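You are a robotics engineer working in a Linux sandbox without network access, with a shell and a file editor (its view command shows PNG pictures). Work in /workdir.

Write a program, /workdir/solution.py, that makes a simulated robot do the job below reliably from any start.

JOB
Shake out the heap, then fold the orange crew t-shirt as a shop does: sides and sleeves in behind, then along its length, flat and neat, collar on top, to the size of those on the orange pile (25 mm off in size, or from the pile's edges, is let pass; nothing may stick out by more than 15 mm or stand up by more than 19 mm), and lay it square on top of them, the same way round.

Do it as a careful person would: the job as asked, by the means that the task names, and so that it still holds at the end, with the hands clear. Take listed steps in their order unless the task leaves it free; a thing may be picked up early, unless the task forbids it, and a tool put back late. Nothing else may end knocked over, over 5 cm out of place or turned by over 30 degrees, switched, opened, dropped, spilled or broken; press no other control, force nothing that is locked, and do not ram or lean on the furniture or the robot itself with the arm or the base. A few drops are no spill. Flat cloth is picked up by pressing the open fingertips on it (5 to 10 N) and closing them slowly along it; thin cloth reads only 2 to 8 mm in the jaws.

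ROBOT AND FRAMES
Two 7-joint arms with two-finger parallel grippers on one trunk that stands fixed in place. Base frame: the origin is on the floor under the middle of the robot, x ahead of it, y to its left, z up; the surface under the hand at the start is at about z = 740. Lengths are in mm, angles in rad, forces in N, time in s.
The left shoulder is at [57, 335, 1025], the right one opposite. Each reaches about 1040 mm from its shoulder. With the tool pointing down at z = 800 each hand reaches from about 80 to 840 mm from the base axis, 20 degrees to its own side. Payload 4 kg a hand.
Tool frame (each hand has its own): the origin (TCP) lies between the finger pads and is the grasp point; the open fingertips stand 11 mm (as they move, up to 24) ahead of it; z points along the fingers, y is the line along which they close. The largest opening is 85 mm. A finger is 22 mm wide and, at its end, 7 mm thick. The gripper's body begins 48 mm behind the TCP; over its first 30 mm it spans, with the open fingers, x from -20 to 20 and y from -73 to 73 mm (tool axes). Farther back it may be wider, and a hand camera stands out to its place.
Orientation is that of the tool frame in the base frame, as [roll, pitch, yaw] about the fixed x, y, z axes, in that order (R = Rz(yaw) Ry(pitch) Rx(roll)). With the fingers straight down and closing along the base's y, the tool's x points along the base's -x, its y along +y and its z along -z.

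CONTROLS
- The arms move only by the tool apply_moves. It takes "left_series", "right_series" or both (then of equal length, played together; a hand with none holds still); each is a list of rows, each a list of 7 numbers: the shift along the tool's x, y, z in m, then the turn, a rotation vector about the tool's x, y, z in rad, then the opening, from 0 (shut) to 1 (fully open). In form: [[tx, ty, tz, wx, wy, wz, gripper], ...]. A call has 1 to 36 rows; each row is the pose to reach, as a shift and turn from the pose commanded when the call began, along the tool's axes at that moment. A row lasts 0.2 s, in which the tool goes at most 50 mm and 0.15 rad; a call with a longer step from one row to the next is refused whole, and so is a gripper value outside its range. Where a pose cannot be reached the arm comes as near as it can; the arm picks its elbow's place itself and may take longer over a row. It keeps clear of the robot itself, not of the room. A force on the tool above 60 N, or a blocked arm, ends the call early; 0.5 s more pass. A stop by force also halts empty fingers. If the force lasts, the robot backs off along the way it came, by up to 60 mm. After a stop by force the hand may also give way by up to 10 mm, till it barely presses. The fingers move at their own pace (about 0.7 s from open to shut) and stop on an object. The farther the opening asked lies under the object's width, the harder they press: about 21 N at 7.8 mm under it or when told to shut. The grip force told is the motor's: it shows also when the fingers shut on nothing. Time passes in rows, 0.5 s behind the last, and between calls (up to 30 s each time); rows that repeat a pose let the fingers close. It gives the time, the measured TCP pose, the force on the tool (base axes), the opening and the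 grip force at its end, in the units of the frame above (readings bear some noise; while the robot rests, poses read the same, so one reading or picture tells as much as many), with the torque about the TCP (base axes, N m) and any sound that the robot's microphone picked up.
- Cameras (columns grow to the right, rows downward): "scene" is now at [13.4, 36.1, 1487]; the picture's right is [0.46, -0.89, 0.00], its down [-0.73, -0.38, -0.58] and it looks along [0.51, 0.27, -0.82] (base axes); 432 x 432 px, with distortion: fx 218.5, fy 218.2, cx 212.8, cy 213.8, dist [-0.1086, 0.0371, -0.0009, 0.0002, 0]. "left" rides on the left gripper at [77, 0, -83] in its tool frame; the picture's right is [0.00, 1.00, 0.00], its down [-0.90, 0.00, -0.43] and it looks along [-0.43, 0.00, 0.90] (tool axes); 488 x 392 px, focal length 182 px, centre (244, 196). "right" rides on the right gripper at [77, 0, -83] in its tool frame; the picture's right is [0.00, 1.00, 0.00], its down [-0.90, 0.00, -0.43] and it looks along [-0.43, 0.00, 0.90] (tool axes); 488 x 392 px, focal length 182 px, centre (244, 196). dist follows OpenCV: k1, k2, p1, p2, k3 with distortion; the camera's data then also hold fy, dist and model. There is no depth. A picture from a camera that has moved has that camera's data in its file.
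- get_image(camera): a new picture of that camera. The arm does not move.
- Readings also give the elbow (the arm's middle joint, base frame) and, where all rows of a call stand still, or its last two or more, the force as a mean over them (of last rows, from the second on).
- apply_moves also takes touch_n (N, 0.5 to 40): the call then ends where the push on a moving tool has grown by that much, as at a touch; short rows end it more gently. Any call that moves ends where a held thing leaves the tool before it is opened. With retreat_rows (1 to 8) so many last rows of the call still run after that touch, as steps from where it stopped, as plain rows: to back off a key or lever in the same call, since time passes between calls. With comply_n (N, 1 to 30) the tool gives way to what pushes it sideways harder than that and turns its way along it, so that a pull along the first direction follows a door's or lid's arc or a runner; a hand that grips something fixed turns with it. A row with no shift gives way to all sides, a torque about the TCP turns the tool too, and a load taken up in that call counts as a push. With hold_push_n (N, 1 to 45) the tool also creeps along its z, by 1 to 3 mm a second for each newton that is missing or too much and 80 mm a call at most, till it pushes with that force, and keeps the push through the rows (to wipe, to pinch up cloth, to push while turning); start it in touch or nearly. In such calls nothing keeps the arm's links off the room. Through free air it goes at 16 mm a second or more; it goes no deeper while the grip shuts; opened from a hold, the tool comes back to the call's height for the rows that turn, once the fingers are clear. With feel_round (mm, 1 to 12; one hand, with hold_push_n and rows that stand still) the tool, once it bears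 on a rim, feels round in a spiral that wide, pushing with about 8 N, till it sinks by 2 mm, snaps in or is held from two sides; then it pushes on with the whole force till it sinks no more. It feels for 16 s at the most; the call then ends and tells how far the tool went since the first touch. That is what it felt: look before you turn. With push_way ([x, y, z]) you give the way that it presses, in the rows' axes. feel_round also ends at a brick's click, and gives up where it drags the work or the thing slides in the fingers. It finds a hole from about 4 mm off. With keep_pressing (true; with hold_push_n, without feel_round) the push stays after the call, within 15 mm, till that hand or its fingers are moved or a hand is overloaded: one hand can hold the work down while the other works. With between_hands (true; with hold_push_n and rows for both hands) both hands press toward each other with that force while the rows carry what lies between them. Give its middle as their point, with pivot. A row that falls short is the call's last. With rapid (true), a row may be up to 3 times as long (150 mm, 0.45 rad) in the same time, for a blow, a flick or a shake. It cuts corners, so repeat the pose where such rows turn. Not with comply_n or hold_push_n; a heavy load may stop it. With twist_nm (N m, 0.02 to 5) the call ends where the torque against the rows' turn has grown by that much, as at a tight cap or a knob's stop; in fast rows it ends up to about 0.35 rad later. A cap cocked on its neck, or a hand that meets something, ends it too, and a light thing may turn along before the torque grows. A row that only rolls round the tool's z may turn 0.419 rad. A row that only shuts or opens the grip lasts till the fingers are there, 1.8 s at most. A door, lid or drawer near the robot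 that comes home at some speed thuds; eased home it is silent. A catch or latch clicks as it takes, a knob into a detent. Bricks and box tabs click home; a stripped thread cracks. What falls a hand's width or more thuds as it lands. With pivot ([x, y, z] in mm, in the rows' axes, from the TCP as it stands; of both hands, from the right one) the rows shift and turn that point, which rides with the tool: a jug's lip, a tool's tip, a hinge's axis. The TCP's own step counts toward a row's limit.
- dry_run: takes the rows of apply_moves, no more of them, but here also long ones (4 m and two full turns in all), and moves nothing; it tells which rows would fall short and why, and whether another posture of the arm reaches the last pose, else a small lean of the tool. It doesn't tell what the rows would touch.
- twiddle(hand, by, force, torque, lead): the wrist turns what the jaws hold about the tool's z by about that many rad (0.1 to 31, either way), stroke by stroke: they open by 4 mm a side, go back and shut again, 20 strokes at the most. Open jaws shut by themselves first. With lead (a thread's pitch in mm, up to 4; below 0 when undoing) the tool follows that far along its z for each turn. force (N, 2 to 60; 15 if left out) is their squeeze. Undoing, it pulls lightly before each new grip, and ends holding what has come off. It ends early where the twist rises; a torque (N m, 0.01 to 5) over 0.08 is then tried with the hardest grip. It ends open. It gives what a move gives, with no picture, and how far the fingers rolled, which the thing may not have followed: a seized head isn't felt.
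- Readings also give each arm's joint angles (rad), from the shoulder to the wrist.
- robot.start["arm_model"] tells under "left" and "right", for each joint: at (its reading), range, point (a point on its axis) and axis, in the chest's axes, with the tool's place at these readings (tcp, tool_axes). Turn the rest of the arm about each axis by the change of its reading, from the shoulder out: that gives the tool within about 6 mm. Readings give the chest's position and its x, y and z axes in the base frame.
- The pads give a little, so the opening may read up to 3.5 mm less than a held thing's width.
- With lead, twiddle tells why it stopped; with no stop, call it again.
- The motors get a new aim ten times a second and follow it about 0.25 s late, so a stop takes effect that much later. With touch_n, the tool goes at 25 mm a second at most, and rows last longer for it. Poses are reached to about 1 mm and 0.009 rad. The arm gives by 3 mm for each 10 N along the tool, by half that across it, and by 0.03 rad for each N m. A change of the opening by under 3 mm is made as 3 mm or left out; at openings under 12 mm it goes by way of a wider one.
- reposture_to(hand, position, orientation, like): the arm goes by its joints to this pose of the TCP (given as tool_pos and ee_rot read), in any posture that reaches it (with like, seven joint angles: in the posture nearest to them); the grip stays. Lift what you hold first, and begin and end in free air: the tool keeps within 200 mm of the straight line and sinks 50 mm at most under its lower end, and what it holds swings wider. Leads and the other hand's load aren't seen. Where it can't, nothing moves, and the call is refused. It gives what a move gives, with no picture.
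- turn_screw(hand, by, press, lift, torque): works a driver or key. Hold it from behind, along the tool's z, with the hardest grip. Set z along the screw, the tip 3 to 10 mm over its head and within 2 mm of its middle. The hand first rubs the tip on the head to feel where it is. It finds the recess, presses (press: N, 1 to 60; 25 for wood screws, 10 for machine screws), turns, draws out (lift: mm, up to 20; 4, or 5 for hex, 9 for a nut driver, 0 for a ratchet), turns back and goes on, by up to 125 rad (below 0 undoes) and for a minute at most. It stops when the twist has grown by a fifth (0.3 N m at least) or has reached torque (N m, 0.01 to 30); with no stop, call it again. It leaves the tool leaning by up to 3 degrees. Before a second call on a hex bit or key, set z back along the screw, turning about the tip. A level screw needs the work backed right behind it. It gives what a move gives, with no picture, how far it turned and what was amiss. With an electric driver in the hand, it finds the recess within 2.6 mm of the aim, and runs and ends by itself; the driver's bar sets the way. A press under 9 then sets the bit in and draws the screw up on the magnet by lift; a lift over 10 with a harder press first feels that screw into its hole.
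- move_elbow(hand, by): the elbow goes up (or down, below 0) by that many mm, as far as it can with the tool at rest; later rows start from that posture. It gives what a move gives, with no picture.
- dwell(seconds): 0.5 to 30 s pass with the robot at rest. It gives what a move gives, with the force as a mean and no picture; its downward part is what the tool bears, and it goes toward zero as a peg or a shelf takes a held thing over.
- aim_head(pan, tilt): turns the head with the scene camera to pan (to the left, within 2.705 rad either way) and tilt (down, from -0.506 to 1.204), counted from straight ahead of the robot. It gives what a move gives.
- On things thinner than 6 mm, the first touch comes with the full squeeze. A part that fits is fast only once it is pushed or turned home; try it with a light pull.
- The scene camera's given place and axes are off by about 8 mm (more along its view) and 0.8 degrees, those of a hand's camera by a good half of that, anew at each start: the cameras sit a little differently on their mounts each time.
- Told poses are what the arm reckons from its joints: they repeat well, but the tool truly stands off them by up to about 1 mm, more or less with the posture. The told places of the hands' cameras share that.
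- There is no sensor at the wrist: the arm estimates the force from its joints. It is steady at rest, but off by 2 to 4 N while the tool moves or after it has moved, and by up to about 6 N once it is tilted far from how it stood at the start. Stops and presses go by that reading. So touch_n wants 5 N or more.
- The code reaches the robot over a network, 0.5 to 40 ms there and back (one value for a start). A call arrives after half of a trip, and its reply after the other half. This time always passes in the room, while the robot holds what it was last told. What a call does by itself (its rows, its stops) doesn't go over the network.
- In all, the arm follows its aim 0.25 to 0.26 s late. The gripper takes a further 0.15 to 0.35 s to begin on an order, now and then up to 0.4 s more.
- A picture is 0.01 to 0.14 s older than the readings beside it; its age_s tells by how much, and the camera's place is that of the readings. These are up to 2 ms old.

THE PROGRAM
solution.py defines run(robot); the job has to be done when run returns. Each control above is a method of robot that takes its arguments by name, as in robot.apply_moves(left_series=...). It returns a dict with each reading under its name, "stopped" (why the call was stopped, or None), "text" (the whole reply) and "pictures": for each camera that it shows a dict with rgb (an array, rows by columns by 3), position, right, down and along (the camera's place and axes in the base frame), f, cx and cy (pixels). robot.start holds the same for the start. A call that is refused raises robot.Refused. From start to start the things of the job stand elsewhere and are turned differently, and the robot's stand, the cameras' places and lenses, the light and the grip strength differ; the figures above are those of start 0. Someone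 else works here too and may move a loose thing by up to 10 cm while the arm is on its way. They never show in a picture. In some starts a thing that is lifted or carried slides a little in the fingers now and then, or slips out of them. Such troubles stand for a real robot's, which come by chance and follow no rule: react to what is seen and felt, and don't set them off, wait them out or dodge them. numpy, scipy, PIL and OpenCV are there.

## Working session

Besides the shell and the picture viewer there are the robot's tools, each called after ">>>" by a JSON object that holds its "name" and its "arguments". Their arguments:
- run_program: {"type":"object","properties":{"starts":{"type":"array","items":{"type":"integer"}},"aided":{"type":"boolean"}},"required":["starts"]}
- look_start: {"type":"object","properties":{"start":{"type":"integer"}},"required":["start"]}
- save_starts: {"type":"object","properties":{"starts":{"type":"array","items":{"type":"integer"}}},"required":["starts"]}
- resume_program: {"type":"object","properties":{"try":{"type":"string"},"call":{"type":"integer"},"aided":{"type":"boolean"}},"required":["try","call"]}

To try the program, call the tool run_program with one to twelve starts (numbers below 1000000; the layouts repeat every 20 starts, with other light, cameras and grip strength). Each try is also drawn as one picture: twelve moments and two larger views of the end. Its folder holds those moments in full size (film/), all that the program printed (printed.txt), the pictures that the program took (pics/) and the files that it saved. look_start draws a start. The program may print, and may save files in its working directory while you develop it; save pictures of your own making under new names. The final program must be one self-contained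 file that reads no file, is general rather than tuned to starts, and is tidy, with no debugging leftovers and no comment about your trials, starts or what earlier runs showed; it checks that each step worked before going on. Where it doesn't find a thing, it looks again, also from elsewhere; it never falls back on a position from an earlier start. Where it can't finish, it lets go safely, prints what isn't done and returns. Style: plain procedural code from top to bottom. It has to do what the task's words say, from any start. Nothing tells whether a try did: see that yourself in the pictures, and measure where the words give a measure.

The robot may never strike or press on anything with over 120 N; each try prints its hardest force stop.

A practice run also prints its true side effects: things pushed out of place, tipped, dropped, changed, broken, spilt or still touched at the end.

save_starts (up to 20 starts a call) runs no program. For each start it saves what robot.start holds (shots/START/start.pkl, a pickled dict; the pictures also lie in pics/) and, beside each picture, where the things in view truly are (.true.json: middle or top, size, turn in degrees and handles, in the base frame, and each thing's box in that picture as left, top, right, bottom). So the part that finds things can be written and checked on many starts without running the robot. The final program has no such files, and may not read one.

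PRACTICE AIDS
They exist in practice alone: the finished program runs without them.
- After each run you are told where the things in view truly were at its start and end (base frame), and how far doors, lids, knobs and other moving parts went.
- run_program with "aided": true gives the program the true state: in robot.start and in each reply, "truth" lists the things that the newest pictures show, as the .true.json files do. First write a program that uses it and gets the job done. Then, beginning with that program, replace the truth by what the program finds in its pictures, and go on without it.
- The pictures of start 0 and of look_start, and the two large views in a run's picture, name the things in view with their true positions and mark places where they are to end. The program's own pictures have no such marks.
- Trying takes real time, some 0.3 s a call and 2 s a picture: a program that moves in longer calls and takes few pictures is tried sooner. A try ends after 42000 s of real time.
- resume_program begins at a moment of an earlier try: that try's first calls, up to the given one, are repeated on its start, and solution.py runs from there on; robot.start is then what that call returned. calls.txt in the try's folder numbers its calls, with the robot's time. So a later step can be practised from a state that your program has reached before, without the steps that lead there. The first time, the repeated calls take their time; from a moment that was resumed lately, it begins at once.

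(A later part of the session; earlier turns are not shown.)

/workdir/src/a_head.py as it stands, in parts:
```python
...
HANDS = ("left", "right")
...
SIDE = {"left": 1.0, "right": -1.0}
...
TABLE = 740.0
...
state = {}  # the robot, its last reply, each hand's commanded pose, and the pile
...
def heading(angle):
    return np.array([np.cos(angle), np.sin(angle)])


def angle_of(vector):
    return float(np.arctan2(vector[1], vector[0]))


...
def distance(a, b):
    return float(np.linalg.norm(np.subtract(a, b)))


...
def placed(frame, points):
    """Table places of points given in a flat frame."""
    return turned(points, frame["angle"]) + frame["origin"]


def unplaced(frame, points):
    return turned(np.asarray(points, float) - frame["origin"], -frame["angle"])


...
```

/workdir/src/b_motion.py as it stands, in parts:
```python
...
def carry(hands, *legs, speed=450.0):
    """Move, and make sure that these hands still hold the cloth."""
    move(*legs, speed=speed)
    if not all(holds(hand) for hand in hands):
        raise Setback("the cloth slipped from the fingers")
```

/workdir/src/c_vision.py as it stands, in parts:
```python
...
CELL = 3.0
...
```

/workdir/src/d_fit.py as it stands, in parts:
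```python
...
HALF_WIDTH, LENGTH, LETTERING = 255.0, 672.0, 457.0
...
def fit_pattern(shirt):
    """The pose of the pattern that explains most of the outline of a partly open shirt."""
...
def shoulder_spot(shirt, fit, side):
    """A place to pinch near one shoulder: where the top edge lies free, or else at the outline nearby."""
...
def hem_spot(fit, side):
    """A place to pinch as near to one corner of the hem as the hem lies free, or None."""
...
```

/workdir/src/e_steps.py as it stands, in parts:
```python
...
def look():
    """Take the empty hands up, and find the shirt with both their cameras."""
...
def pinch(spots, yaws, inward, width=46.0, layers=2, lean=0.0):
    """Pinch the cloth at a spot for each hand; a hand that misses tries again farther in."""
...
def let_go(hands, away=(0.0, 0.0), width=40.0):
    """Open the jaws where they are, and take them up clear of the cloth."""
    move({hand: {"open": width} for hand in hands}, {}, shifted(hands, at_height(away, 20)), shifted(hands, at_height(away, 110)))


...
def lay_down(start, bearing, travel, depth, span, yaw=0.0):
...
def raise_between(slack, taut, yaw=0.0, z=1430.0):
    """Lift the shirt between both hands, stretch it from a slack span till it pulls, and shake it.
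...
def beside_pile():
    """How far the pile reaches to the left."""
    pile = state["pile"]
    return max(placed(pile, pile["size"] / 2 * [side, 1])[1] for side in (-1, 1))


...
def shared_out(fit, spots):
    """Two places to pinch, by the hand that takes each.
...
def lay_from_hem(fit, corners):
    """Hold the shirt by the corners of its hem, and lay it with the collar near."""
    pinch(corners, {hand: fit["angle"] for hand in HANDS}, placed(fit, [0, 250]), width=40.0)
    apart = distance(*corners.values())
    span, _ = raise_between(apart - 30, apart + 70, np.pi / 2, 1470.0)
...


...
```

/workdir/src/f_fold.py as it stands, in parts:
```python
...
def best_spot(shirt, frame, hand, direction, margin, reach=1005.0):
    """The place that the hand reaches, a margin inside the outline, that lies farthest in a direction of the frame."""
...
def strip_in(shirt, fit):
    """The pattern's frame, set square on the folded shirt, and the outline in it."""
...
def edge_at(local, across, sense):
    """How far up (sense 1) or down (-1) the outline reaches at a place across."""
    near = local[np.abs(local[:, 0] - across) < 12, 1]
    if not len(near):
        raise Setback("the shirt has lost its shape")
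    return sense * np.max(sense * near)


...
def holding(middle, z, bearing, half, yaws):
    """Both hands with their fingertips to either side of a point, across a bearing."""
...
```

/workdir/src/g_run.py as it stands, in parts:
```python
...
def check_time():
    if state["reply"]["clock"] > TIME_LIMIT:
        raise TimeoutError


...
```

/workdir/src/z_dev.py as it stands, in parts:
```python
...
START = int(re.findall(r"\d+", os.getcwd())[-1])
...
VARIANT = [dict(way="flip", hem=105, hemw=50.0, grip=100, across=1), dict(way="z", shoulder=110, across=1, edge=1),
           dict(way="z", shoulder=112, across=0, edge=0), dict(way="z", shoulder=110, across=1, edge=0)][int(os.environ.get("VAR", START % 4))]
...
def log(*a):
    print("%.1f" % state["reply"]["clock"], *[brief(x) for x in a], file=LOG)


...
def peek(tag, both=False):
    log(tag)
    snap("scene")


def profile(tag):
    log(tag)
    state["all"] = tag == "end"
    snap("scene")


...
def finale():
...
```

```bash
cd /workdir; cat src/d_fit.py src/e_steps.py
```

```text
# ---------------------------------------------------------------- the shirt's pattern

# Half the outline of the shirt lying flat, as (across from the middle, up from the hem).
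HALF_PATTERN = np.array([(0, 650), (25, 652), (50, 659), (75, 672), (210, 620), (365, 500),
                         (298, 392), (255, 415), (255, 0), (0, 0)], float)
PATTERN = np.vstack([HALF_PATTERN[::-1], HALF_PATTERN[1:-1] * [-1, 1]])
HALF_WIDTH, LENGTH, LETTERING = 255.0, 672.0, 457.0


def resample(polygon, step, smooth=7.0):
    """Evenly spaced points round a closed polygon, and their outward normals."""
    closed = np.vstack([polygon, polygon[:1]]).astype(float)
    along = np.r_[0, np.cumsum(np.linalg.norm(np.diff(closed, axis=0), axis=1))]
    marks = np.linspace(0, along[-1], max(int(along[-1] / step), 8), endpoint=False)
    points = np.stack([np.interp(marks, along, closed[:, k]) for k in (0, 1)], 1)
    tangent = gaussian_filter1d(points, smooth / step, axis=0, order=1, mode="wrap")
    normals = np.sign(cv2.contourArea(points.astype(np.float32), True)) * tangent[:, ::-1] * [1, -1]
    return points, normals / (np.linalg.norm(normals, axis=1, keepdims=True) + 1e-9)


EDGE, EDGE_NORMALS = resample(PATTERN, 10)
EDGE_WEIGHT = np.where(EDGE[:, 1] < 380, 0.55, np.where(np.abs(EDGE[:, 0]) < 90, 2.0, 1.2))


def settle(fit, rim, normals, tree):
    """Slide and turn the pattern onto a rim, noting how well each point of its edge is met."""
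    for width in (24, 18, 14, 12, 10, 10, 10):
        points = placed(fit, EDGE)
        far, i = tree.query(np.hstack([points, 22 * turned(EDGE_NORMALS, fit["angle"])]))
        fit["met"] = np.exp(-0.5 * (far / width) ** 2)
        weight = fit["met"] + 1e-6
        middle = weight @ points / weight.sum()
        arm = points - middle
        rows = np.c_[normals[i], (arm[:, 0] * normals[i, 1] - arm[:, 1] * normals[i, 0]) / 200]
        gap = ((rim[i] - points) * normals[i]).sum(1)
        step = np.linalg.solve(rows.T @ (rows * weight[:, None]) + 0.3 * np.eye(3), rows.T @ (gap * weight))
        fit["origin"] = turned(fit["origin"] - middle, step[2] / 200) + middle + step[:2]
        fit["angle"] += step[2] / 200
    return fit


def depth_in(polygon, points):
    """How far each point lies inside the polygon; below zero outside."""
    polygon = np.asarray(polygon, np.float32)
    return np.array([cv2.pointPolygonTest(polygon, (float(x), float(y)), True) for x, y in points])


def filling(outline, step):
    low = outline.min(0)
    mask = np.zeros(((outline.max(0) - low) / step).astype(int) + 2, np.uint8)
    cv2.fillPoly(mask, [np.round((outline - low) / step).astype(np.int32)[:, ::-1]], 1)
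    return np.argwhere(mask) * step + low


def fit_pattern(shirt):
    """The pose of the pattern that explains most of the outline of a partly open shirt."""
    rim, normals = resample(shirt["outline"], 4)
    tree = cKDTree(np.hstack([rim, 22 * normals]))
    guesses = []
    for angle in np.arange(0, 2 * np.pi, 0.07):
        i, j = np.nonzero(turned(EDGE_NORMALS, angle) @ normals[::2].T > 0.94)
        cells = np.round((rim[::2][j] - turned(EDGE - [0, LETTERING], angle)[i]) / 12).astype(int)
        low = cells.min(0)
        votes = np.zeros(cells.max(0) - low + 1, np.float32)
        np.add.at(votes, tuple((cells - low).T), EDGE_WEIGHT[i])
        votes = cv2.GaussianBlur(votes, (0, 0), 0.9)
        best = np.unravel_index(votes.argmax(), votes.shape)
        guesses.append((votes.max(), angle, (best + low) * 12.0 - turned([0, LETTERING], angle)))
    inner = filling(shirt["outline"], 15)
    fits = []
    for _, angle, origin in sorted(guesses, key=lambda guess: -guess[0])[:36]:
        fit = settle({"angle": angle, "origin": origin}, rim, normals, tree)
        spill = np.mean(depth_in(PATTERN, unplaced(fit, inner)) < -15)
        in_band = np.all(np.abs(unplaced(fit, shirt["lettering"]) - [0, LETTERING]) < [110, 40], axis=1)
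        fit["ink"] = in_band.sum() * CELL ** 2
        fit["score"] = 10 * fit["met"] @ EDGE_WEIGHT - 2500 * spill + min(fit["ink"] / 8, 150)
        fits.append(fit)
    return max(fits, key=lambda fit: fit["score"])


def share_met(fit, across, up):
    """How well the shirt follows the pattern's edge within a range across and a range up."""
    part = (EDGE[:, 0] >= min(across)) & (EDGE[:, 0] <= max(across)) & (EDGE[:, 1] >= up[0]) & (EDGE[:, 1] <= up[1])
    return float(fit["met"][part].mean())


def top_edge(across):
    return float(np.interp(abs(across), HALF_PATTERN[:6, 0], HALF_PATTERN[:6, 1]))


def shoulder_spot(shirt, fit, side):
    """A place to pinch near one shoulder: where the top edge lies free, or else at the outline nearby."""
    for across in (215, 240, 190, 265, 290, 170, 315, 335, 150):
        if share_met(fit, (side * (across - 25), side * (across + 25)), (500, LENGTH)) > 0.55:
            return placed(fit, [side * (across - 8), top_edge(across) - 16])
    local = unplaced(fit, shirt["outline"])
    nearest = local[np.argmin(np.linalg.norm(local - [side * 225, top_edge(225)], axis=1))]
    return placed(fit, nearest - [side * 9, 17]) if distance(nearest, [side * 225, top_edge(225)]) < 80 else None


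def hem_spot(fit, side):
    """A place to pinch as near to one corner of the hem as the hem lies free, or None."""
    if share_met(fit, (-HALF_WIDTH, HALF_WIDTH), (0, 1)) > 0.55:
        for across in (241, 220, 200, 180):
            if share_met(fit, (side * (across - 25), side * (across + 14)), (0, 1)) > 0.45:
                return placed(fit, [side * across, 24])
    return None


def sleeve_is_out(fit, side):
    return share_met(fit, (side * 280, side * 365), (400, 570)) > 0.5


# ---------------------------------------------------------------- handling cloth

LAYER = 2.0
PARKED = {"left": (480, 660, 1150), "right": (420, -340, 1200)}


def camera_over(hand, spot, z, yaw=None, lean=0.42):
    """The pose, with open jaws, that puts the hand's camera at a height over a spot."""
    axes = pointing(azimuth(hand, spot) if yaw is None else yaw, lean)
    return {"at": at_height(spot, z) - axes @ CAMERA_ON_HAND, "axes": axes, "open": JAWS}


def watching():
    return {"left": camera_over("left", (400, 380), 1400, 0.0, 0.36), "right": camera_over("right", (400, 60), 1300, 1.0)}


def look():
    """Take the empty hands up, and find the shirt with both their cameras."""
    move(watching(), {}, speed=650.0)
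    shirt = shirt_in([snap(hand) for hand in HANDS])
    for hand in HANDS:
        untwist(hand)
    return shirt


def press_and_shut(spots, axes, width, layers):
    """Set the open fingertips on the cloth, close them along it and lift a little."""
    level = TABLE + LAYER * layers - 2.5
    above = {hand: {**tips_on(spots[hand], level + 70, axes[hand], width), "open": width} for hand in spots}
    above.update({hand: in_air(hand, PARKED[hand]) for hand in HANDS if hand not in spots and not holds(hand)})
    move(above, {}, {**{hand: tips_on(spots[hand], level, axes[hand], width) for hand in spots}, "speed": 200.0}, speed=650.0)
    pressing = {}
    for hand in spots:
        excess = state["reply"][hand + "_wrist_force"][2] - 8.0
        z = max(level + np.clip(excess / 3.3, -3.0, 10.0), TABLE + 1.0)
        pressing[hand] = {**tips_on(spots[hand], z - 1.0, axes[hand], width / 2), "open": 0.6 * width}
    lifted = {hand: {"at": pressing[hand]["at"] + 25 * UP} for hand in spots}
    move(pressing, {hand: {"open": 0.0} for hand in spots}, {}, lifted)


def pinch(spots, yaws, inward, width=46.0, layers=2, lean=0.0):
    """Pinch the cloth at a spot for each hand; a hand that misses tries again farther in."""
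    axes = {hand: table_axes(hand, spots[hand], yaws[hand], lean) for hand in spots}
    for deeper in (0, 16):
        empty = {hand: spots[hand] + deeper * unit(inward - spots[hand]) for hand in spots if not holds(hand)}
        if empty:
            log("pinch", empty, width + deeper)  # DEV
            press_and_shut(empty, axes, width + deeper, layers)
    if not all(holds(hand) for hand in spots):
        let_go(list(spots))
        raise Setback("the fingers closed on nothing")


def let_go(hands, away=(0.0, 0.0), width=40.0):
    """Open the jaws where they are, and take them up clear of the cloth."""
    move({hand: {"open": width} for hand in hands}, {}, shifted(hands, at_height(away, 20)), shifted(hands, at_height(away, 110)))


def shake(hands, times):
    carry(hands, *[shifted(hands, -110 * UP), shifted(hands, 0 * UP)] * times, {"rows": 2}, speed=600.0)


def abreast(middle, z, span, bearing, yaw=0.0):
    """Both hands in the air, span apart, across a bearing; yaw is counted from the bearing."""
    poses = {hand: in_air(hand, at_height(middle + SIDE[hand] * span / 2 * heading(bearing + np.pi / 2), z + 20), bearing + yaw)
             for hand in HANDS}
    return {hand: {**pose, "at": pose["at"] - 20 * UP - tips_ahead(5) * pose["axes"][:, 2]} for hand, pose in poses.items()}


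def fingertips(hand):
    return state[hand]["at"] + tips_ahead(5) * state[hand]["axes"][:, 2]


def hands_apart():
    return distance(fingertips("left"), fingertips("right"))


# ---------------------------------------------------------------- shaking out

HANGING_HEIGHT = 1545.0
# For each hand: where it lets the shirt hang, the way it then draws it, and where the other hand waits.
DRAWING = {"left": ((590, 100), 1.6, (480, -260)), "right": ((440, 270), -0.6, (520, 640))}


def take_lowest_point(hand):
    """Hang and shake the shirt from one hand, trail it onto the table, and pinch its end with the other.

    Gives the length of cloth between the hands.
    """
    other = OTHER[hand]
    spot, bearing, aside = DRAWING[hand]
    spot, way = np.array(spot, float), heading(bearing)
    legs = [shifted([hand], 80 * UP), {hand: in_air(hand, at_height(spot, 1150)), other: in_air(other, at_height(aside, 1080))}]
    if holds(other):
        legs += [{other: {"open": JAWS}}]
    carry([hand], *legs, {hand: in_air(hand, at_height(spot, HANGING_HEIGHT))}, speed=600.0)
    for arm in HANDS:
        untwist(arm)
    shake([hand], 2)
    picture = snap("scene")
    across = heading(angle_of(spot - picture["position"][:2]) + np.pi / 2)
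    length = np.clip(HANGING_HEIGHT - hanging_in(picture, state[hand]["at"], across)["outline"][:, 1].min(), 380, 800)
    log("hang", hand, length)  # DEV
    trail = [{hand: in_air(hand, at_height(spot + gone * way, TABLE + length - sunk))} for gone, sunk in ((50, 5), (220, 60), (490, 140))]
    trail[-1][other] = camera_over(other, spot + 170 * way - 110 * heading(azimuth(other, spot)), 1100)
    carry([hand], *trail, {}, speed=400.0)
    tip = tip_of(shirt_in([snap(other)])["outline"], -way, 18)
    if not within_reach(other, tip) or distance(tip, state[hand]["at"][:2]) < 100:
        raise Setback("the end of the shirt is out of reach")
    pinch({other: tip}, {other: bearing}, tip + 100 * way, width=50.0)
    return length


def lay_down(start, bearing, travel, depth, span, yaw=0.0):
    """Lower the hanging shirt till it touches, draw it out flat along a bearing, and let go."""
    start, way = np.array(start, float), heading(bearing)
    slide = max(travel - depth, 0)
    course = [(0, depth + 20), (0, depth + 20), (15, depth - 10), (110, depth - 40),
              (slide + 0.5 * depth, 0.55 * depth), (travel - 110, 115), (travel, 20)]
    carry(HANDS, *[abreast(start + gone * way, TABLE + height, span, bearing, yaw) for gone, height in course], {})
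    let_go(HANDS, 20 * way)


def raise_between(slack, taut, yaw=0.0, z=1430.0):
    """Lift the shirt between both hands, stretch it from a slack span till it pulls, and shake it.

    Gives the span, and how far the shirt hangs down.
    """
    middle = np.array([560.0, 300.0])
    carry(HANDS, shifted(HANDS, 70 * UP), abreast(middle, 1130, min(slack, hands_apart() + 100), 0.0, yaw),
          abreast(middle, z, slack, 0.0, yaw), {}, speed=550.0)
    play(waypoints([abreast(middle, z, taut, 0.0, yaw)], 50.0), touch_n=6.0)
    span = hands_apart() - 14 * bool(state["reply"]["stopped"])
    log("span", slack, taut, span)  # DEV
    wide, low = abreast(middle, z, span, 0.0, yaw), abreast(middle, z - 110, span, 0.0, yaw)
    carry(HANDS, wide, low, wide, low, wide, {"rows": 2}, speed=600.0)
    return span, z - hanging_in(snap("scene"), at_height(middle, z), np.array([0.0, 1.0]))["outline"][:, 1].min()


def beside_pile():
    """How far the pile reaches to the left."""
    pile = state["pile"]
    return max(placed(pile, pile["size"] / 2 * [side, 1])[1] for side in (-1, 1))


def lay_from_far_ends(hand):
    """From a hold at any point, find far ends of the shirt by hanging it, and lay it out between two of them."""
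    for _ in range(3):
        length = take_lowest_point(hand)
        hand = OTHER[hand]
        if length > 690:
            break
    span, depth = raise_between(min(length - 110, 650), min(length + 40, 715))
    log("depth", depth)  # DEV
    lay_down((290, np.clip(beside_pile() + 410, 330, 400)), 0.0, min(depth + 110, 560), np.clip(depth, 300, 680), span)


def take_with(hand, spot, inward):
    other = OTHER[hand]
    move({other: in_air(other, PARKED[other]), hand: in_air(hand, at_height(spot, 1000))}, speed=650.0)
    pinch({hand: spot}, {hand: angle_of(spot - inward)}, inward, width=50.0, layers=3)


def take_anywhere(shirt, bearing=None):
    """Pinch the outline where it lies toward a bearing, or else where it sticks out farthest."""
    rim = np.array([point for point in shirt["outline"] if any(within_reach(hand, point) for hand in HANDS)])
    if not len(rim):
        raise Setback("the shirt is out of reach")
    rays = rim - shirt["middle"]
    lengths = np.linalg.norm(rays, axis=1)
    best = np.argmax(lengths if bearing is None else rays @ heading(bearing) / lengths)
    spot = tip_of(rim[np.linalg.norm(rim - rim[best], axis=1) < 60], unit(rays[best]), 20)
    take_with("right" if distance(spot, SHOULDER["right"][:2]) < 880 else "left", spot, shirt["middle"])


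def take_sleeve(shirt, fit):
    """Pinch a sleeve that lies out, by the hand that then gets the shirt the right way round; tells whether it did."""
    for side in (1, -1):
        spot = placed(fit, [side * 342, 494])
        hands = HANDS[::-1] if fit["face"] == 0 else ["right" if side == fit["face"] else "left"]
        for hand in hands:
            if sleeve_is_out(fit, side) and within_reach(hand, spot) and spot[1] < 420 + 400 * (hand == "left"):
                take_with(hand, spot, placed(fit, [0, 500]))
                return True
    return False


def shared_out(fit, spots):
    """Two places to pinch, by the hand that takes each.

    None unless both hands reach theirs and the left hand may get the shirt's own right side.
    """
    if any(spot is None for spot in spots):
        return None
    shares = dict(zip(HANDS, sorted(spots, key=lambda spot: -(spot @ heading(1.5)))))
    right_way_round = fit["face"] * unplaced(fit, shares["left"])[0] <= 0
    return shares if right_way_round and all(within_reach(hand, shares[hand]) for hand in HANDS) else None


def lay_from_shoulders(fit, spots):
    """Hold the shirt by its shoulders, and lay it with the hem near."""
    apart = distance(*spots.values())
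    pinch(spots, {hand: fit["angle"] + np.pi / 2 for hand in HANDS}, placed(fit, [0, 300]))
    span, _ = raise_between(apart - 50, apart + 60)
    lay_down((262, 290), 0.0, 640, np.mean([unplaced(fit, spot)[1] for spot in spots.values()]) + 15, span)


def lay_from_hem(fit, corners):
    """Hold the shirt by the corners of its hem, and lay it with the collar near."""
    pinch(corners, {hand: fit["angle"] for hand in HANDS}, placed(fit, [0, 250]), width=40.0)
    apart = distance(*corners.values())
    span, _ = raise_between(apart - 30, apart + 70, np.pi / 2, 1470.0)
    lay_down((255, np.clip(beside_pile() + 385, 270, 350)), -0.08, LENGTH - 30, LENGTH - 5, span, np.pi / 2)


def lies_ready(fit):
    """Whether the shirt lies flat and face down, with its collar to the robot."""
    return (fit["face"] < 0 and abs(wrapped(fit["angle"] - np.pi / 2)) < 0.45 and share_met(fit, (-150, 150), (600, LENGTH)) > 0.4
            and all(share_met(fit, (side * 240, side * 260), (30, 370)) > 0.4 for side in (-1, 1)))


def shake_out():
    """Open the shirt out until it lies ready for folding; gives its outline and the pattern's place."""
    last = None
    while True:
        check_time()
        held = [hand for hand in HANDS if holds(hand)]
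        if held:
            lay_from_far_ends(held[0])
        shirt = look()
        fit = fit_pattern(shirt)
        fit["face"] = 1 if fit["ink"] > 400 else -1 if shirt["area"] > 270000 else 0
        log_fit(fit, shirt)  # DEV
        sure = fit["score"] > 800 or fit["score"] > 620 and share_met(fit, (-200, 200), (600, LENGTH)) > 0.6
        if sure and lies_ready(fit):
            return shirt, fit
        corners = shared_out(fit, [hem_spot(fit, side) for side in (-1, 1)]) if shirt["area"] > 140000 else None
        shoulders = shared_out(fit, [shoulder_spot(shirt, fit, side) for side in (-1, 1)]) if sure else None
        if corners and not (shoulders and last == "hem"):
            lay_from_hem(fit, corners)
            last = "hem"
        elif shoulders and last != "shoulders":
            lay_from_shoulders(fit, shoulders)
            last = "shoulders"
        else:
            last = None
            state["tries"] += 1
            if not (fit["score"] > 600 and take_sleeve(shirt, fit)):
                take_anywhere(shirt, None if shirt["area"] < 100000 else np.pi + 0.9 * (-1) ** state["tries"])
```

```bash
cd /workdir; cat src/f_fold.py src/g_run.py src/z_dev.py; cat exp/tr.py
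```

```text
# ---------------------------------------------------------------- folding

FOLD_ALLOWANCE = 11.0  # a fold's roll takes up cloth, so that it ends this far inside its mirror line


def swing_over(targets, arch, top, axes=None):
    """Carry what the hands hold in a low arch to a target for each, and set it down at a height."""
    starts = {hand: fingertips(hand)[:2] for hand in targets}
    first = {hand: state[hand]["axes"] for hand in targets}
    last = {hand: first[hand] if wrist_span(hand, at_height(targets[hand], TABLE + 20), first[hand]) < 690
            else table_axes(hand, targets[hand], azimuth(hand, targets[hand])) for hand in targets}
    last.update(axes or {})
    legs = []
    for phase in np.linspace(0, np.pi, 11)[1:]:
        share = (1 - np.cos(phase)) / 2
        legs.append({hand: tips_on(starts[hand] + share * (targets[hand] - starts[hand]),
                                   TABLE + top + arch * distance(targets[hand], starts[hand]) / 2 * np.sin(phase),
                                   first[hand] @ rotation(share * turn_between(first[hand], last[hand]))) for hand in targets})
    carry(list(targets), *legs, {}, speed=350.0)


def best_spot(shirt, frame, hand, direction, margin, reach=1005.0):
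    """The place that the hand reaches, a margin inside the outline, that lies farthest in a direction of the frame."""
    places = filling(shirt["outline"], CELL)
    places = places[(cKDTree(shirt["outline"]).query(places)[0] > margin) & within_reach(hand, places, reach)]
    if not len(places):
        raise Setback("the shirt is out of reach")
    local = unplaced(frame, places)
    return local[np.argmax(local @ direction)]


def fold_side(shirt, fit, side):
    """Fold one side onto the back, with one hand at its sleeve and the other at its corner of the hem."""
    line = side * (state["pile"]["size"][1] / 2 + FOLD_ALLOWANCE)
    near, far = ("right", "left") if side > 0 else ("left", "right")
    points = {near: best_spot(shirt, fit, near, [side, 0.5], 22), far: best_spot(shirt, fit, far, [side, -1], 22)}
    log("side", side, points)  # DEV
    if any(side * (point[0] - line) < 30 for point in points.values()):
        raise Setback("a side does not lie out for folding")
    spots = {hand: placed(fit, points[hand]) for hand in HANDS}
    pinch(spots, {near: 1.3 if side > 0 else -0.9, far: azimuth(far, spots[far])}, placed(fit, [0, 300]), width=VARIANT["sidew"], lean=0.6)
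    swing_over({hand: placed(fit, [2 * line - points[hand][0], points[hand][1]]) for hand in HANDS}, VARIANT["arch"], 14)
    peek("side down")  # DEV
    let_go(HANDS, turned([-side * 22, 0], fit["angle"]), 30.0)


def strip_in(shirt, fit):
    """The pattern's frame, set square on the folded shirt, and the outline in it."""
    local = unplaced(fit, shirt["outline"])
    low, high = local[:, 1].min(), local[:, 1].max()
    body = local[(local[:, 1] > low + 40) & (local[:, 1] < high - 70)]
    if min(np.sum(side * body[:, 0] > 0) for side in (-1, 1)) < 20:
        raise Setback("the shirt has lost its shape")
    sides = np.array([np.polyfit(*body[side * body[:, 0] > 0].T[::-1], 1) for side in (-1, 1)])
    log("strip", [[np.polyval(line, v) for v in (low, high)] for line in sides], low, high)  # DEV
    middle = sides.mean(0)
    frame = {"origin": placed(fit, [middle[1], 0]), "angle": fit["angle"] - middle[0]}
    return frame, unplaced(frame, shirt["outline"])


def edge_at(local, across, sense):
    """How far up (sense 1) or down (-1) the outline reaches at a place across."""
    near = local[np.abs(local[:, 0] - across) < 12, 1]
    if not len(near):
        raise Setback("the shirt has lost its shape")
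    return sense * np.max(sense * near)


def fold_length(shirt, fit):
    """Fold the hem up over the back, so that the packet is as long as those on the pile."""
    frame, local = strip_in(shirt, fit)
    crease = local[:, 1].max() - state["pile"]["size"][0] - FOLD_ALLOWANCE - 6
    half, bearing = VARIANT["hem"], frame["angle"] - np.pi / 2
    points = {hand: np.array([SIDE[hand] * half, edge_at(local, SIDE[hand] * half, -1) + 20]) for hand in HANDS}
    pinch({hand: placed(frame, points[hand]) for hand in HANDS}, {hand: bearing - SIDE[hand] * 0.4 for hand in HANDS},
          placed(frame, [0, 300]), width=VARIANT["hemw"], layers=4)
    swing_over({hand: placed(frame, [points[hand][0], 2 * crease - points[hand][1]]) for hand in HANDS}, 0.8, 32,
               {"left": pointing(bearing - 0.5, 0.1), "right": pointing(bearing + 0.7, 0.4)})
    peek("length down")  # DEV
    let_go(HANDS, turned([0, 20], frame["angle"]), 36.0)


def holding(middle, z, bearing, half, yaws):
    """Both hands with their fingertips to either side of a point, across a bearing."""
    poses = {}
    for hand in HANDS:
        tips = at_height(middle + SIDE[hand] * half * heading(bearing + np.pi / 2), z)
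        axes = in_air(hand, tips, bearing + yaws[hand], 0.25)["axes"]
        poses[hand] = {"at": tips - tips_ahead(5) * axes[:, 2], "axes": axes}
    return poses


def flip_onto_pile(shirt, fit):
    """Lift the packet by its fold, and lay it on the pile with its front up and its collar away."""
    pile = state["pile"]
    frame, local = strip_in(shirt, fit)
    half, across = VARIANT["grip"], VARIANT["across"]
    points = {hand: np.array([SIDE[hand] * half, edge_at(local, SIDE[hand] * half, -1) + (18 if across else 24)]) for hand in HANDS}
    length = local[:, 1].max() - np.mean([points[hand][1] for hand in HANDS])
    spots = {hand: placed(frame, points[hand]) for hand in HANDS}
    start, bearing = np.mean(list(spots.values()), axis=0), frame["angle"] - np.pi / 2
    pinch(spots, {hand: bearing - SIDE[hand] * (1.5 if across else 0.1) for hand in HANDS}, placed(frame, [0, 500]),
          width=64.0 if across else 50.0, layers=7, lean=0.2)
    yaws = {hand: angle_of(state[hand]["axes"][:, 0]) - bearing for hand in HANDS}
    clear = pile["top"] + length + 35
    rising = [holding(start - 0.8 * length * (1 - np.cos(phase)) * heading(bearing), TABLE + 25 + length * np.sin(phase), bearing, half, yaws)
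              for phase in (0.4, 0.8, 1.2, 1.57)]
    far, near = pile["size"][0] / 2, -pile["size"][0] / 2 + 18
    carry(HANDS, *rising, holding(start - 0.6 * length * heading(bearing), clear, bearing, half, yaws),
          holding(placed(pile, [far, 0]), clear, pile["angle"], half, yaws), {"rows": 3}, speed=300.0)
    peek("over pile")  # DEV
    course = [(far, length - 5), (far - 70, length - 35), (far - 0.52 * length, 0.56 * length), (near + 70, 95), (near, 22)]
    carry(HANDS, *[holding(placed(pile, [along, 0]), pile["top"] + height, pile["angle"], half, yaws) for along, height in course], {}, speed=220.0)
    peek("on pile")  # DEV
    let_go(HANDS, -12 * heading(pile["angle"]), 50.0)


def hem_seen(frame):
    """Where the head's camera sees the strip's hem, along the frame."""
    local = unplaced(frame, shirt_in([snap("scene")])["outline"])
    return np.median([edge_at(local, across, -1) for across in (-70, -35, 0, 35, 70)])


def fold_collar_over(shirt, fit):
    """Lift the strip by its shoulders, draw it nearer, and fold it over its lower part with the front up."""
    frame, local = strip_in(shirt, fit)
    half, across, bearing = VARIANT["shoulder"], VARIANT["across"], frame["angle"] - np.pi / 2
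    points = {hand: np.array([SIDE[hand] * half, edge_at(local, SIDE[hand] * half, 1) - (32 if across else 40)]) for hand in HANDS}
    crease = local[:, 1].max() - state["pile"]["size"][0] - FOLD_ALLOWANCE - 6
    spots = {hand: np.maximum(placed(frame, points[hand]), [TABLE_EDGE + 22, -999]) for hand in HANDS}
    points = {hand: unplaced(frame, spots[hand]) for hand in HANDS}
    hem = hem_seen(frame)
    pinch(spots, {hand: bearing - SIDE[hand] * (1.55 if across else 0.0) for hand in HANDS}, placed(frame, [0, 500]),
          width=54.0 if across else 44.0, layers=3)
    axes = {hand: state[hand]["axes"] for hand in HANDS}

    def over(back, z, lean):
        return {hand: tips_on(placed(frame, points[hand] + [0, back]), TABLE + z, rotation(lean * np.array([0, -1, 0])) @ axes[hand]) for hand in HANDS}

    carry(HANDS, over(10, 120, -0.25), over(15, 290, -0.1), {}, speed=250.0)
    drawn = hem_seen(frame) - hem
    upper = np.mean([points[hand][1] for hand in HANDS]) - crease
    log("drawn", drawn, upper)  # DEV
    carry(HANDS, *[over(drawn - upper * (1 + np.sin(phase)), 26 + 0.88 * upper * np.cos(phase), 0.3 * phase) for phase in (-0.2, 0.3, 0.7, 1.0, 1.3, 1.57)], {}, speed=350.0)
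    peek("collar down")  # DEV
    let_go(HANDS, 25 * heading(bearing), 36.0)


def draw_onto_pile(shirt):
    """Take the packet by its right edge, and draw it sideways onto the pile."""
    pile, packet = state["pile"], rectangle_of(shirt["outline"])
    log("packet", packet)  # DEV
    across = VARIANT["edge"]
    inset = 16 if across else 22
    points = {"left": np.array([-packet["size"][0] / 2 + 38, -packet["size"][1] / 2 + inset]),
              "right": np.array([packet["size"][0] / 2 - 115, -packet["size"][1] / 2 + inset])}
    yaws = {"left": packet["angle"] - (0.0 if across else 1.5), "right": packet["angle"] + (0.0 if across else 1.5)}
    pinch({hand: placed(packet, points[hand]) for hand in HANDS}, yaws, packet["origin"], width=60.0 if across else 48.0, layers=7, lean=0.0 if across else 0.4)
    first = {hand: state[hand]["axes"] for hand in HANDS}
    legs = []
    for share, z in ((0.02, TABLE + 60), (0.12, pile["top"] + 50), (0.4, pile["top"] + 55), (0.7, pile["top"] + 50), (0.93, pile["top"] + 35), (1.0, pile["top"] + 14)):
        frame = {"origin": packet["origin"] + np.array([min(1.0, 2 * share), share]) * (pile["origin"] - packet["origin"]),
                 "angle": packet["angle"] + min(1.0, 1.5 * share) * (pile["angle"] - packet["angle"])}
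        leg = {}
        for hand in HANDS:
            spot = placed(frame, points[hand])
            away = azimuth(hand, spot)
            choices = [rotation(lean * np.array([np.sin(away), -np.cos(away), 0])) @ rotation((frame["angle"] - packet["angle"]) * UP) @ first[hand] for lean in np.arange(0, 1.05, 0.05)]
            leg[hand] = tips_on(spot, z, min(choices, key=lambda axes: max(wrist_span(hand, at_height(spot, z), axes), 620)))
        legs.append(leg)
    carry(HANDS, *legs, {}, speed=250.0)
    peek("on pile")  # DEV
    let_go(HANDS, turned([0, -8], pile["angle"]), 50.0)


# ---------------------------------------------------------------- the job

def check_time():
    if state["reply"]["clock"] > TIME_LIMIT:
        raise TimeoutError


def find_pile():
    """Find the pile with the right hand's camera, and look at it again from straight above."""
    spot = np.array([480.0, -230.0])
    for _ in range(2):
        move({"right": camera_over("right", spot, 1270, 0.0)}, {}, speed=650.0)
        found = patches(orange_at([snap("right")], level_grid(TABLE + 32)), GRID, 50000)
        pile = rectangle_of(min(found, key=lambda patch: patch["middle"][1])["outline"])
        spot, last = pile["origin"] - [150, 0], spot
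        if distance(spot, last) < 70:
            break
    state["pile"] = {"origin": placed(pile, [6, 0]), "angle": pile["angle"], "size": pile["size"] + [16, 10], "top": TABLE + 39}
    log("pile", state["pile"])  # DEV


def free_hands(keep_one=False):
    """Set down what the hands hold, and open them. A single hand that holds the shirt up may keep it."""
    held = [hand for hand in HANDS if holds(hand) and state[hand]["at"][2] > TABLE + 120]
    if keep_one and len(held) == 1:
        return let_go([OTHER[held[0]]])
    try:
        if len(held) == 2:
            span = min(hands_apart(), 500)
            move(abreast(np.array([450.0, 330.0]), 1100, span, 0.0), abreast(np.array([700.0, 330.0]), TABLE + 110, span, 0.0))
        elif held:
            hand, other = held[0], OTHER[held[0]]
            move(shifted([other], 60 * UP), {other: in_air(other, at_height(DRAWING[hand][2], 1080)), hand: in_air(hand, [480, 280, 1300])},
                 {hand: in_air(hand, [620, 280, TABLE + 130])})
    except Setback:
        pass
    let_go(HANDS)


def begin(robot):
    state.update(robot=robot, reply=robot.start, tries=0)
    for hand in HANDS:
        state[hand] = {**measured(hand), "open": JAWS}
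    unwound = {hand: azimuth(hand, state[hand]["at"]) - SIDE[hand] * robot.start[hand + "_joint angles"][6] / 2 for hand in HANDS}
    move({hand: {"at": state[hand]["at"] + 60 * UP, "axes": pointing(unwound[hand])} for hand in HANDS},
         {"left": camera_over("left", (560, 480), 1250), "right": camera_over("right", (480, -230), 1270, 0.0)}, speed=650.0)
    note(robot.aim_head(pan=0.3, tilt=0.6))
    find_pile()


def fold_and_lay(shirt, fit):
    state["folding"] = True  # DEV
    for side in (1, -1):
        fold_side(shirt, fit, side)
        shirt = look()
    profile("strip")  # DEV
    if VARIANT["way"] == "z":
        fold_collar_over(shirt, fit)
        shirt = look()
        profile("packet")  # DEV
        draw_onto_pile(shirt)
    else:
        fold_length(shirt, fit)
        shirt = look()
        profile("packet")  # DEV
        flip_onto_pile(shirt, fit)
    finale()  # DEV


def run(robot):
    begin(robot)
    setbacks = 0
    while True:
        try:
            if setbacks:
                free_hands(keep_one=setbacks % 2 == 1)
            fold_and_lay(*shake_out())
            return
        except Setback as setback:
            log("SETBACK", setback)  # DEV
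            setbacks += 1
            if setbacks > 12 or state.get('folding'):
                return
        except TimeoutError:
            print("out of time")
            return


import os, re, time
START = int(re.findall(r"\d+", os.getcwd())[-1])
TIME_LIMIT = float(os.environ.get("TL", 230))
VARIANT = [dict(way="flip", hem=105, hemw=50.0, grip=100, across=1), dict(way="z", shoulder=110, across=1, edge=1),
           dict(way="z", shoulder=112, across=0, edge=0), dict(way="z", shoulder=110, across=1, edge=0)][int(os.environ.get("VAR", START % 4))]
VARIANT.update(arch=(0.6, 0.8, 0.45)[START % 3], sidew=(36.0, 44.0)[START // 4 % 2])
LOG = open("log.txt", "w", buffering=1)


def brief(x):
    if isinstance(x, dict):
        return "{" + " ".join("%s=%s" % (k, brief(v)) for k, v in x.items()) + "}"
    if isinstance(x, (np.ndarray, list, tuple)):
        return "[" + ",".join(brief(v) for v in x) + "]"
    return ("%.0f" if abs(x) > 8 else "%.2f") % x if isinstance(x, (float, np.floating)) else str(x)


def log(*a):
    print("%.1f" % state["reply"]["clock"], *[brief(x) for x in a], file=LOG)


def trace(rows, r):
    import inspect
    who = [f.function for f in inspect.stack()[2:7] if f.function not in ("move", "carry", "<module>")][:2]
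    log("  .", "<".join(who), len(next(iter(rows.values()))), *["| %s %s F%s w%.1f lag%.0f q%s" % (h[0], brief(r[h + "_tool_pos"]), np.round(r[h + "_wrist_force"]).astype(int).tolist(), r[h + "_gripper_width"], lag(h, rows[h][-1]), np.round(r[h + "_joint angles"], 1).tolist()) for h in rows], r["stopped"] or "")
    state.setdefault("tape", []).append({h: [(p["at"].tolist(), p["axes"].tolist(), p["open"]) for p in v] for h, v in rows.items()})
    if "/local/" in os.getcwd():
        import json
        json.dump(state["tape"], open("tape.json", "w"))


def trace_truth(camera, r):
    t = r.get("truth") or []
    t = t["things"] if isinstance(t, dict) else t
    log("  pic", camera, *[{k: v for k, v in th.items() if k not in ("name", "box")} for th in t if camera != "right" or state.get("all") if th["name"].startswith("orange") or state.get("all")])


def log_fit(fit, shirt):
    log("FIT", dict(score=fit["score"], origin=fit["origin"], angle=wrapped(fit["angle"]), ink=fit["ink"], face=fit.get("face"), area=shirt["area"] / 1000, neck=share_met(fit, (-85, 85), (600, 700)),
                    sh=[share_met(fit, (s * 85, s * 200), (600, 700)) for s in (-1, 1)], sl=[share_met(fit, (s * 200, s * 400), (380, 700)) for s in (-1, 1)],
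                    side=[share_met(fit, (s * 240, s * 260), (30, 370)) for s in (-1, 1)], hem=[share_met(fit, (s * 150, s * 255), (0, 100)) for s in (-1, 1)]))


def peek(tag, both=False):
    log(tag)
    snap("scene")


def profile(tag):
    log(tag)
    state["all"] = tag == "end"
    snap("scene")


def from_flat(robot):
    begin(robot)
    shirt = look()
    fit = fit_pattern(shirt)
    log_fit(fit, shirt)
    fold_and_lay(shirt, fit)


def finale():
    pile = state["pile"]
    def views():
        move({"left": camera_over("left", pile["origin"] + [-100, 330], 1200, -0.9), "right": camera_over("right", pile["origin"] - [120, 0], 1270, 0.0)}, {}, speed=650.0)
        state["all"] = True
        snap("left"), snap("right"), snap("scene")
    views()
    move({"left": camera_over("left", pile["origin"] + [0, 400], 900, -1.5, 1.3)}, {}, speed=650.0)
    snap("left")
    log("pat")
    legs = [{"left": in_air("left", PARKED["left"])}]
    for across in (-95, 0, 95):
        spot = placed(pile, [-pile["size"][0] / 2 + 22, across])
        axes = pointing(pile["angle"])
        legs += [{"right": {**tips_on(spot, pile["top"] + 90, axes, 50.0), "open": 50.0}}, {"right": tips_on(spot, pile["top"] + 8, axes, 50.0), "speed": 200.0}, {"rows": 3}]
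        move(*legs, speed=650.0)
        legs = [shifted(["right"], 90 * UP)]
    move(*legs)
    views()
import sys,os,pickle; sys.path[:0]=['/workdir/sim','/workdir/tools']
import numpy as np, pins, cv2
def arc(S,st,tg,arch,top,sp=350,n=10):
    for ph in np.linspace(0,np.pi,n+1)[1:]:
        S.move(sp,**{h:np.r_[st[h][:2]+(np.array(tg[h])-st[h][:2])*(1-np.cos(ph))/2,740+top+arch*np.linalg.norm(np.array(tg[h])-st[h][:2])/2*np.sin(ph)] for h in st})
def strip(S,line=154):
    S.c.flat(np.array([250+336,300]),np.pi,up=-1); S.wait(.4)
    for s in(1,-1):
        st={'a':S.grab('a',(250+172,300+s*350),12),'b':S.grab('b',(910,300+s*243),12)}
        arc(S,st,{h:(st[h][0],600+2*s*line-st[h][1]) for h in st},.6,14); S.drop(); S.wait(.5)
def squash(S,h,p,r=17):
    X=S.X; d=np.abs(X[:,:2]-p[:2]); i=np.where(np.hypot(*d.T)<r)[0]; S.c.w[i]=0; T=X[i].copy(); z0=T[:,2].min(); T[:,2]=z0+(T[:,2]-z0)*min(1,14/(np.ptp(T[:,2])+1)); S.c.v[i,:3]=(T-X[i])/1000/.2; S.g[h]=[i,T.mean(0)]
def grab2(S,pa,pb,r=17):
    squash(S,'a',np.array(pa,float),r); squash(S,'b',np.array(pb,float),r); S.wait(.2); S.c.v[S.c.w==0]=0
    return {h:S.g[h][1].copy() for h in 'ab'}
def path(S,st,pts,sp):
    for p in pts: S.move(sp,**{h:st[h]+p for h in st})
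def stats(S,c):
    X=S.X; q=X[:,:2]-c; G=np.full((30,30),0.); i=np.clip((q/25+15).astype(int),0,29); np.maximum.at(G,tuple(i.T),X[:,2]); top=G[9:22,10:20]
    return 'x%d..%d y%d..%d h%d/%d'%(q[:,0].min(),q[:,0].max(),q[:,1].min(),q[:,1].max(),np.median(top)-X[:,2].min()*0-(779 if c[1]<0 else 740),X[:,2].max()-(779 if c[1]<0 else 740))
def over(S):
    st=grab2(S,(300,410),(300,190)); path(S,st,[(-10,0,120),(-15,0,290)],250); S.wait(.3); hem=S.X[:,0].max(); up=372-50+17; cx=hem-(672-372-17)
    for ph in(-.2,.3,.7,1,1.3,1.57): S.move(350,**{h:(cx+up*np.sin(ph),st[h][1],766+.88*up*np.cos(ph)) for h in st})
    S.drop(); S.wait(.8)
def run(kind,par,tag):
    S=pins.Sim(**par); f='/tmp/strip_%s.npy'%tag; g='/tmp/pack_%s.npy'%tag
    if not os.path.exists(f): strip(S); np.save(f,S.c.x); over(S); np.save(g,S.c.x)
    S.c.x[:]=np.load(f if kind[0] in'zf' else g); S.c.v[:]=0; S.setpile(600,-230,0); X=S.X; x0,x1=X[:,0].min(),X[:,0].max(); P=np.array([600,-230]); sp=float(kind.split('_')[1]) if '_' in kind else 300
    if kind=='base': S.top((x0/2+x1/2,300),560,300,'base '+stats(S,np.array([x0/2+x1/2,300]))); return S.ims
    if kind[0]=='z':
        st=grab2(S,(300,410),(300,190)); L=620; up=339; cx=600-186+10; hem=cx+283; to=lambda x,y,z,s=sp:S.move(s,**{h:(x,y+st[h][1]-300,z) for h in st})
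        to(380,300,950); to(600,300,1300); to(650,200,779+L+25); to(hem,-230,779+L+25); S.wait(.3); S.side((hem-1300,-230,1400),(hem,-230,1100),500,300)
        to(hem,-230,779+L-5); to(hem-70,-230,779+L-35); to(cx-25,-230,779+up+25)
        for ph in(0,.3,.7,1,1.3,1.57): to(cx+up*np.sin(ph),-230,805+.88*up*np.cos(ph))
    elif kind[0] in 'ef':
        if kind[0]=='f':
            st=grab2(S,(905,400),(905,200)); arc(S,st,{h:(2*(250+372+17)-st[h][0],st[h][1]) for h in st},.8,30); S.drop(); S.wait(.6); X=S.X; x0,x1=X[:,0].min(),X[:,0].max()
        e=x0+16 if kind[0]=='e' else x1-16; w=float(kind[1:4]); st=grab2(S,(e,300+w),(e,300-w),20); L=x1-x0-14; to=lambda x,y,z,s=sp:S.move(s,**{h:(x,y+st[h][1]-300,z) for h in st}); sg=1 if kind[0]=='e' else -1
        for ph in(.4,.8,1.2,1.57): to(e+sg*.8*L*(1-np.cos(ph)),300,765+L*np.sin(ph))
        to(e+sg*.7*L,250,779+L+25); to(786,-230,779+L+25); S.wait(.3); S.side((786-1300,-230,1300),(786,-230,1000),700,300)
        for a,z in((186,L-5),(116,L-35),(186-.52*L,.56*L),(-100,95),(-170,22)): to(600+a,-230,779+z,min(sp,300))
    elif kind[0]=='s':
        L=float(kind[1:4]); st=grab2(S,(x0+L,300+125),(x0+L,300-125),20); to=lambda x,y,z,s=sp:S.move(s,**{h:(x,y+(st[h][1]-300)*1.03,z) for h in st})
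        for ph in(.4,.8,1.2,1.57): to(x0+L-.8*L*(1-np.cos(ph)),300,765+L*np.sin(ph))
        to(x0+.3*L,250,779+L+25); to(424,-230,779+L+25); S.wait(.3); S.side((424,-1500,1200),(424,-230,950),800,300)
        for a,z in((10,L-5),(60,L-25),(.52*L,.6*L),(L-60,85),(L,22)): to(414+a,-230,779+z,min(sp,300))
    S.drop(); S.wait(.8); S.top(P,560,300,kind+' '+stats(S,P)); return S.ims
if __name__=='__main__':
    par=eval(sys.argv[2]); ims=[]
    for k in sys.argv[3:]: ims+=run(k,par,sys.argv[2].replace("'",''))
    pickle.dump(ims,open('/tmp/%s.pkl'%sys.argv[1],'wb'))
```

```bash
cd /workdir; python3 - <<'EOF'
import re
e=open('src/e_steps.py').read()
old=e[e.index('def lay_from_hem(fit, corners):'):e.index('def lies_ready')]
new='''def lay_from_hem(corners, inward):
    """Hold the shirt by the corners of its hem, and lay it with the collar near."""
    pinch(corners, {hand: angle_of(corners["left"] - corners["right"]) for hand in HANDS}, inward, width=40.0)
    apart = distance(*corners.values())
    span, _ = raise_between(apart - 30, apart + 70, np.pi / 2, 1470.0)
    lay_down((255, np.clip(beside_pile() + 385, 270, 350)), -0.08, LENGTH - 30, LENGTH - 5, span, np.pi / 2)


def near_corners(shirt):
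    """The corners of a shirt that was laid with its hem near, by the hand that takes each.

    None unless it lies wide open, with its lettering up.
    """
    base = {"origin": np.zeros(2), "angle": 0.0}
    corners = {hand: best_spot(shirt, base, hand, [-1.3, SIDE[hand]], 17) for hand in HANDS}
    hem = {"origin": np.mean(list(corners.values()), axis=0), "angle": angle_of(corners["right"] - corners["left"])}
    ink = np.all(np.abs(unplaced(hem, shirt["lettering"]) - [0, LETTERING - 30]) < [140, 90], axis=1).sum() * CELL ** 2
    log("corners", corners, distance(*corners.values()), ink)  # DEV
    return corners if shirt["area"] > 220000 and 380 < distance(*corners.values()) < 540 and ink > 500 else None


'''
e=e.replace(old,new)
old=e[e.index('        corners = shared_out(fit, [hem_spot'):e.index('        elif shoulders and last')]
new='''        corners = near_corners(shirt) if last == "shoulders" else None
        if not corners and shirt["area"] > 140000:
            corners = shared_out(fit, [hem_spot(fit, side) for side in (-1, 1)])
        shoulders = shared_out(fit, [shoulder_spot(shirt, fit, side) for side in (-1, 1)]) if sure else None
        if corners and not (shoulders and last == "hem"):
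            lay_from_hem(corners, shirt["middle"])
            last = "hem"
'''
e=e.replace(old,new)
e=e.replace('''    while True:
        check_time()
        held''','''    while True:
        held''').replace('''            return shirt, fit
        corners''','''            return shirt, fit
        check_time()
        corners''')
open('src/e_steps.py','w').write(e)

f=open('src/f_fold.py').read()
i=f.index('def best_spot'); j=f.index('def fold_side')
bs=f[i:j]; f=f[:i]+f[j:]
f=f[:f.index('def draw_onto_pile')].rstrip()+'\n'
old=f[f.index('def flip_onto_pile'):f.index('def hem_seen')]
new='''def lift_onto_pile(shirt, fit, sense):
    """Lift the packet by its fold, and lay it on the pile with its front up and its collar away."""
    pile = state["pile"]
    frame, local = strip_in(shirt, fit)
    half, across = VARIANT["grip"], VARIANT["across"]
    points = {hand: np.array([SIDE[hand] * half, edge_at(local, SIDE[hand] * half, sense) - sense * (18 if across else 24)]) for hand in HANDS}
    length = np.ptp(local[:, 1]) - 15
    spots = {hand: placed(frame, points[hand]) for hand in HANDS}
    start, bearing = np.mean(list(spots.values()), axis=0), frame["angle"] - np.pi / 2
    pinch(spots, {hand: bearing - SIDE[hand] * (1.5 if across else 0.1) for hand in HANDS}, shirt["middle"],
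          width=64.0 if across else 50.0, layers=7, lean=0.2 if sense < 0 else 0.0)
    yaws = {hand: angle_of(state[hand]["axes"][:, 0]) - bearing for hand in HANDS}
    clear = pile["top"] + length + 35
    way = sense * length * heading(bearing)
    rising = [holding(start + 0.8 * (1 - np.cos(phase)) * way, TABLE + 25 + length * np.sin(phase), bearing, half, yaws)
              for phase in (0.4, 0.8, 1.2, 1.57)]
    far, near = pile["size"][0] / 2, -pile["size"][0] / 2 + 18
    carry(HANDS, *rising, holding(start + 0.7 * way, clear, bearing, half, yaws),
          holding(placed(pile, [far, 0]), clear, pile["angle"], half, yaws), {"rows": 3}, speed=350.0)
    peek("over pile")  # DEV
    course = [(far, length - 5), (far - 70, length - 35), (far - 0.52 * length, 0.56 * length), (near + 70, 95), (near, 22)]
    carry(HANDS, *[holding(placed(pile, [along, 0]), pile["top"] + height, pile["angle"], half, yaws) for along, height in course], {}, speed=250.0)
    peek("on pile")  # DEV
    let_go(HANDS, -12 * heading(pile["angle"]), 50.0)


'''
f=f.replace(old,new)
open('src/f_fold.py','w').write(f)
d=open('src/d_fit.py').read()
d=d.replace('def fit_pattern(shirt):',bs+'def fit_pattern(shirt):')
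open('src/d_fit.py','w').write(d)

g=open('src/g_run.py').read()
old=g[g.index('    if VARIANT["way"] == "z":'):g.index('    finale()')]
new='''    (fold_collar_over if VARIANT["way"] == "e" else fold_length)(shirt, fit)
    shirt = look()
    profile("packet")  # DEV
    lift_onto_pile(shirt, fit, 1 if VARIANT["way"] == "e" else -1)
'''
g=g.replace(old,new)
open('src/g_run.py','w').write(g)
z=open('src/z_dev.py').read()
old=z[z.index('VARIANT = ['):z.index('LOG = open')]
new='''VARIANT = [dict(way="e", shoulder=110, sacross=1, grip=75, across=1), dict(way="e", shoulder=112, sacross=0, grip=100, across=1),
           dict(way="flip", hem=105, hemw=50.0, grip=80, across=1), dict(way="e", shoulder=110, sacross=1, grip=85, across=0)][int(os.environ.get("VAR", START % 4))]
VARIANT.update(arch=(0.6, 0.8, 0.45)[START % 3], sidew=(36.0, 44.0)[START // 4 % 2])
'''
z=z.replace(old,new).replace('"TL", 230','"TL", 125')
open('src/z_dev.py','w').write(z)
f=open('src/f_fold.py').read()
f=f.replace('half, across, bearing = VARIANT["shoulder"], VARIANT["across"]','half, across, bearing = VARIANT["shoulder"], VARIANT["sacross"]')
open('src/f_fold.py','w').write(f)
EOF
./build.sh; cat loc.sh lg.sh tools/ff.py; (VAR=0 python3 tools/ff.py 0 > /tmp/a.log 2>&1 &  VAR=1 python3 tools/ff.py 1 > /tmp/b.log 2>&1; wait); tail -5 /tmp/a.log /tmp/b.log
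```

```text
#!/bin/bash
# loc.sh seedsA seedsB args...
export OMP_NUM_THREADS=1 OPENBLAS_NUM_THREADS=1; cd /workdir; cp solution.py /tmp/sol_$$.py
A=$1; B=$2; shift 2
python3 sim/mock.py /tmp/sol_$$.py $A "$@" & python3 sim/mock.py /tmp/sol_$$.py $B "$@"; wait
#!/bin/bash
# lg.sh DIR [all]
if [ -n "$2" ]; then sed 's/ q\[[^]]*\]//g; s/ F\[0, 0, 0\]//g; s/ lag[0-3]\b//g' $1/log.txt | cut -c1-$2; else grep -v "   \. \|   pic" $1/log.txt | cut -c1-200; fi
grep -v "mock\] pin" $1/printed.txt | tail -12 | cut -c1-200
import sys,os; sys.path[:0]=['/workdir/sim','/workdir/tools']
import numpy as np, mock
def st(c,r):
    a=np.pi-0.08; c.flat(np.array([250,335])-336*np.array([np.cos(a),np.sin(a)]),a,up=-1); c.step(200)
for sd in sys.argv[1].split(','): mock.go('/workdir/solution.py',int(sd),True,'f',par={k:float(v) for k,v in (x.split('=') for x in sys.argv[2:])},state=st,entry='from_flat')tail: option used in invalid context -- 5
```

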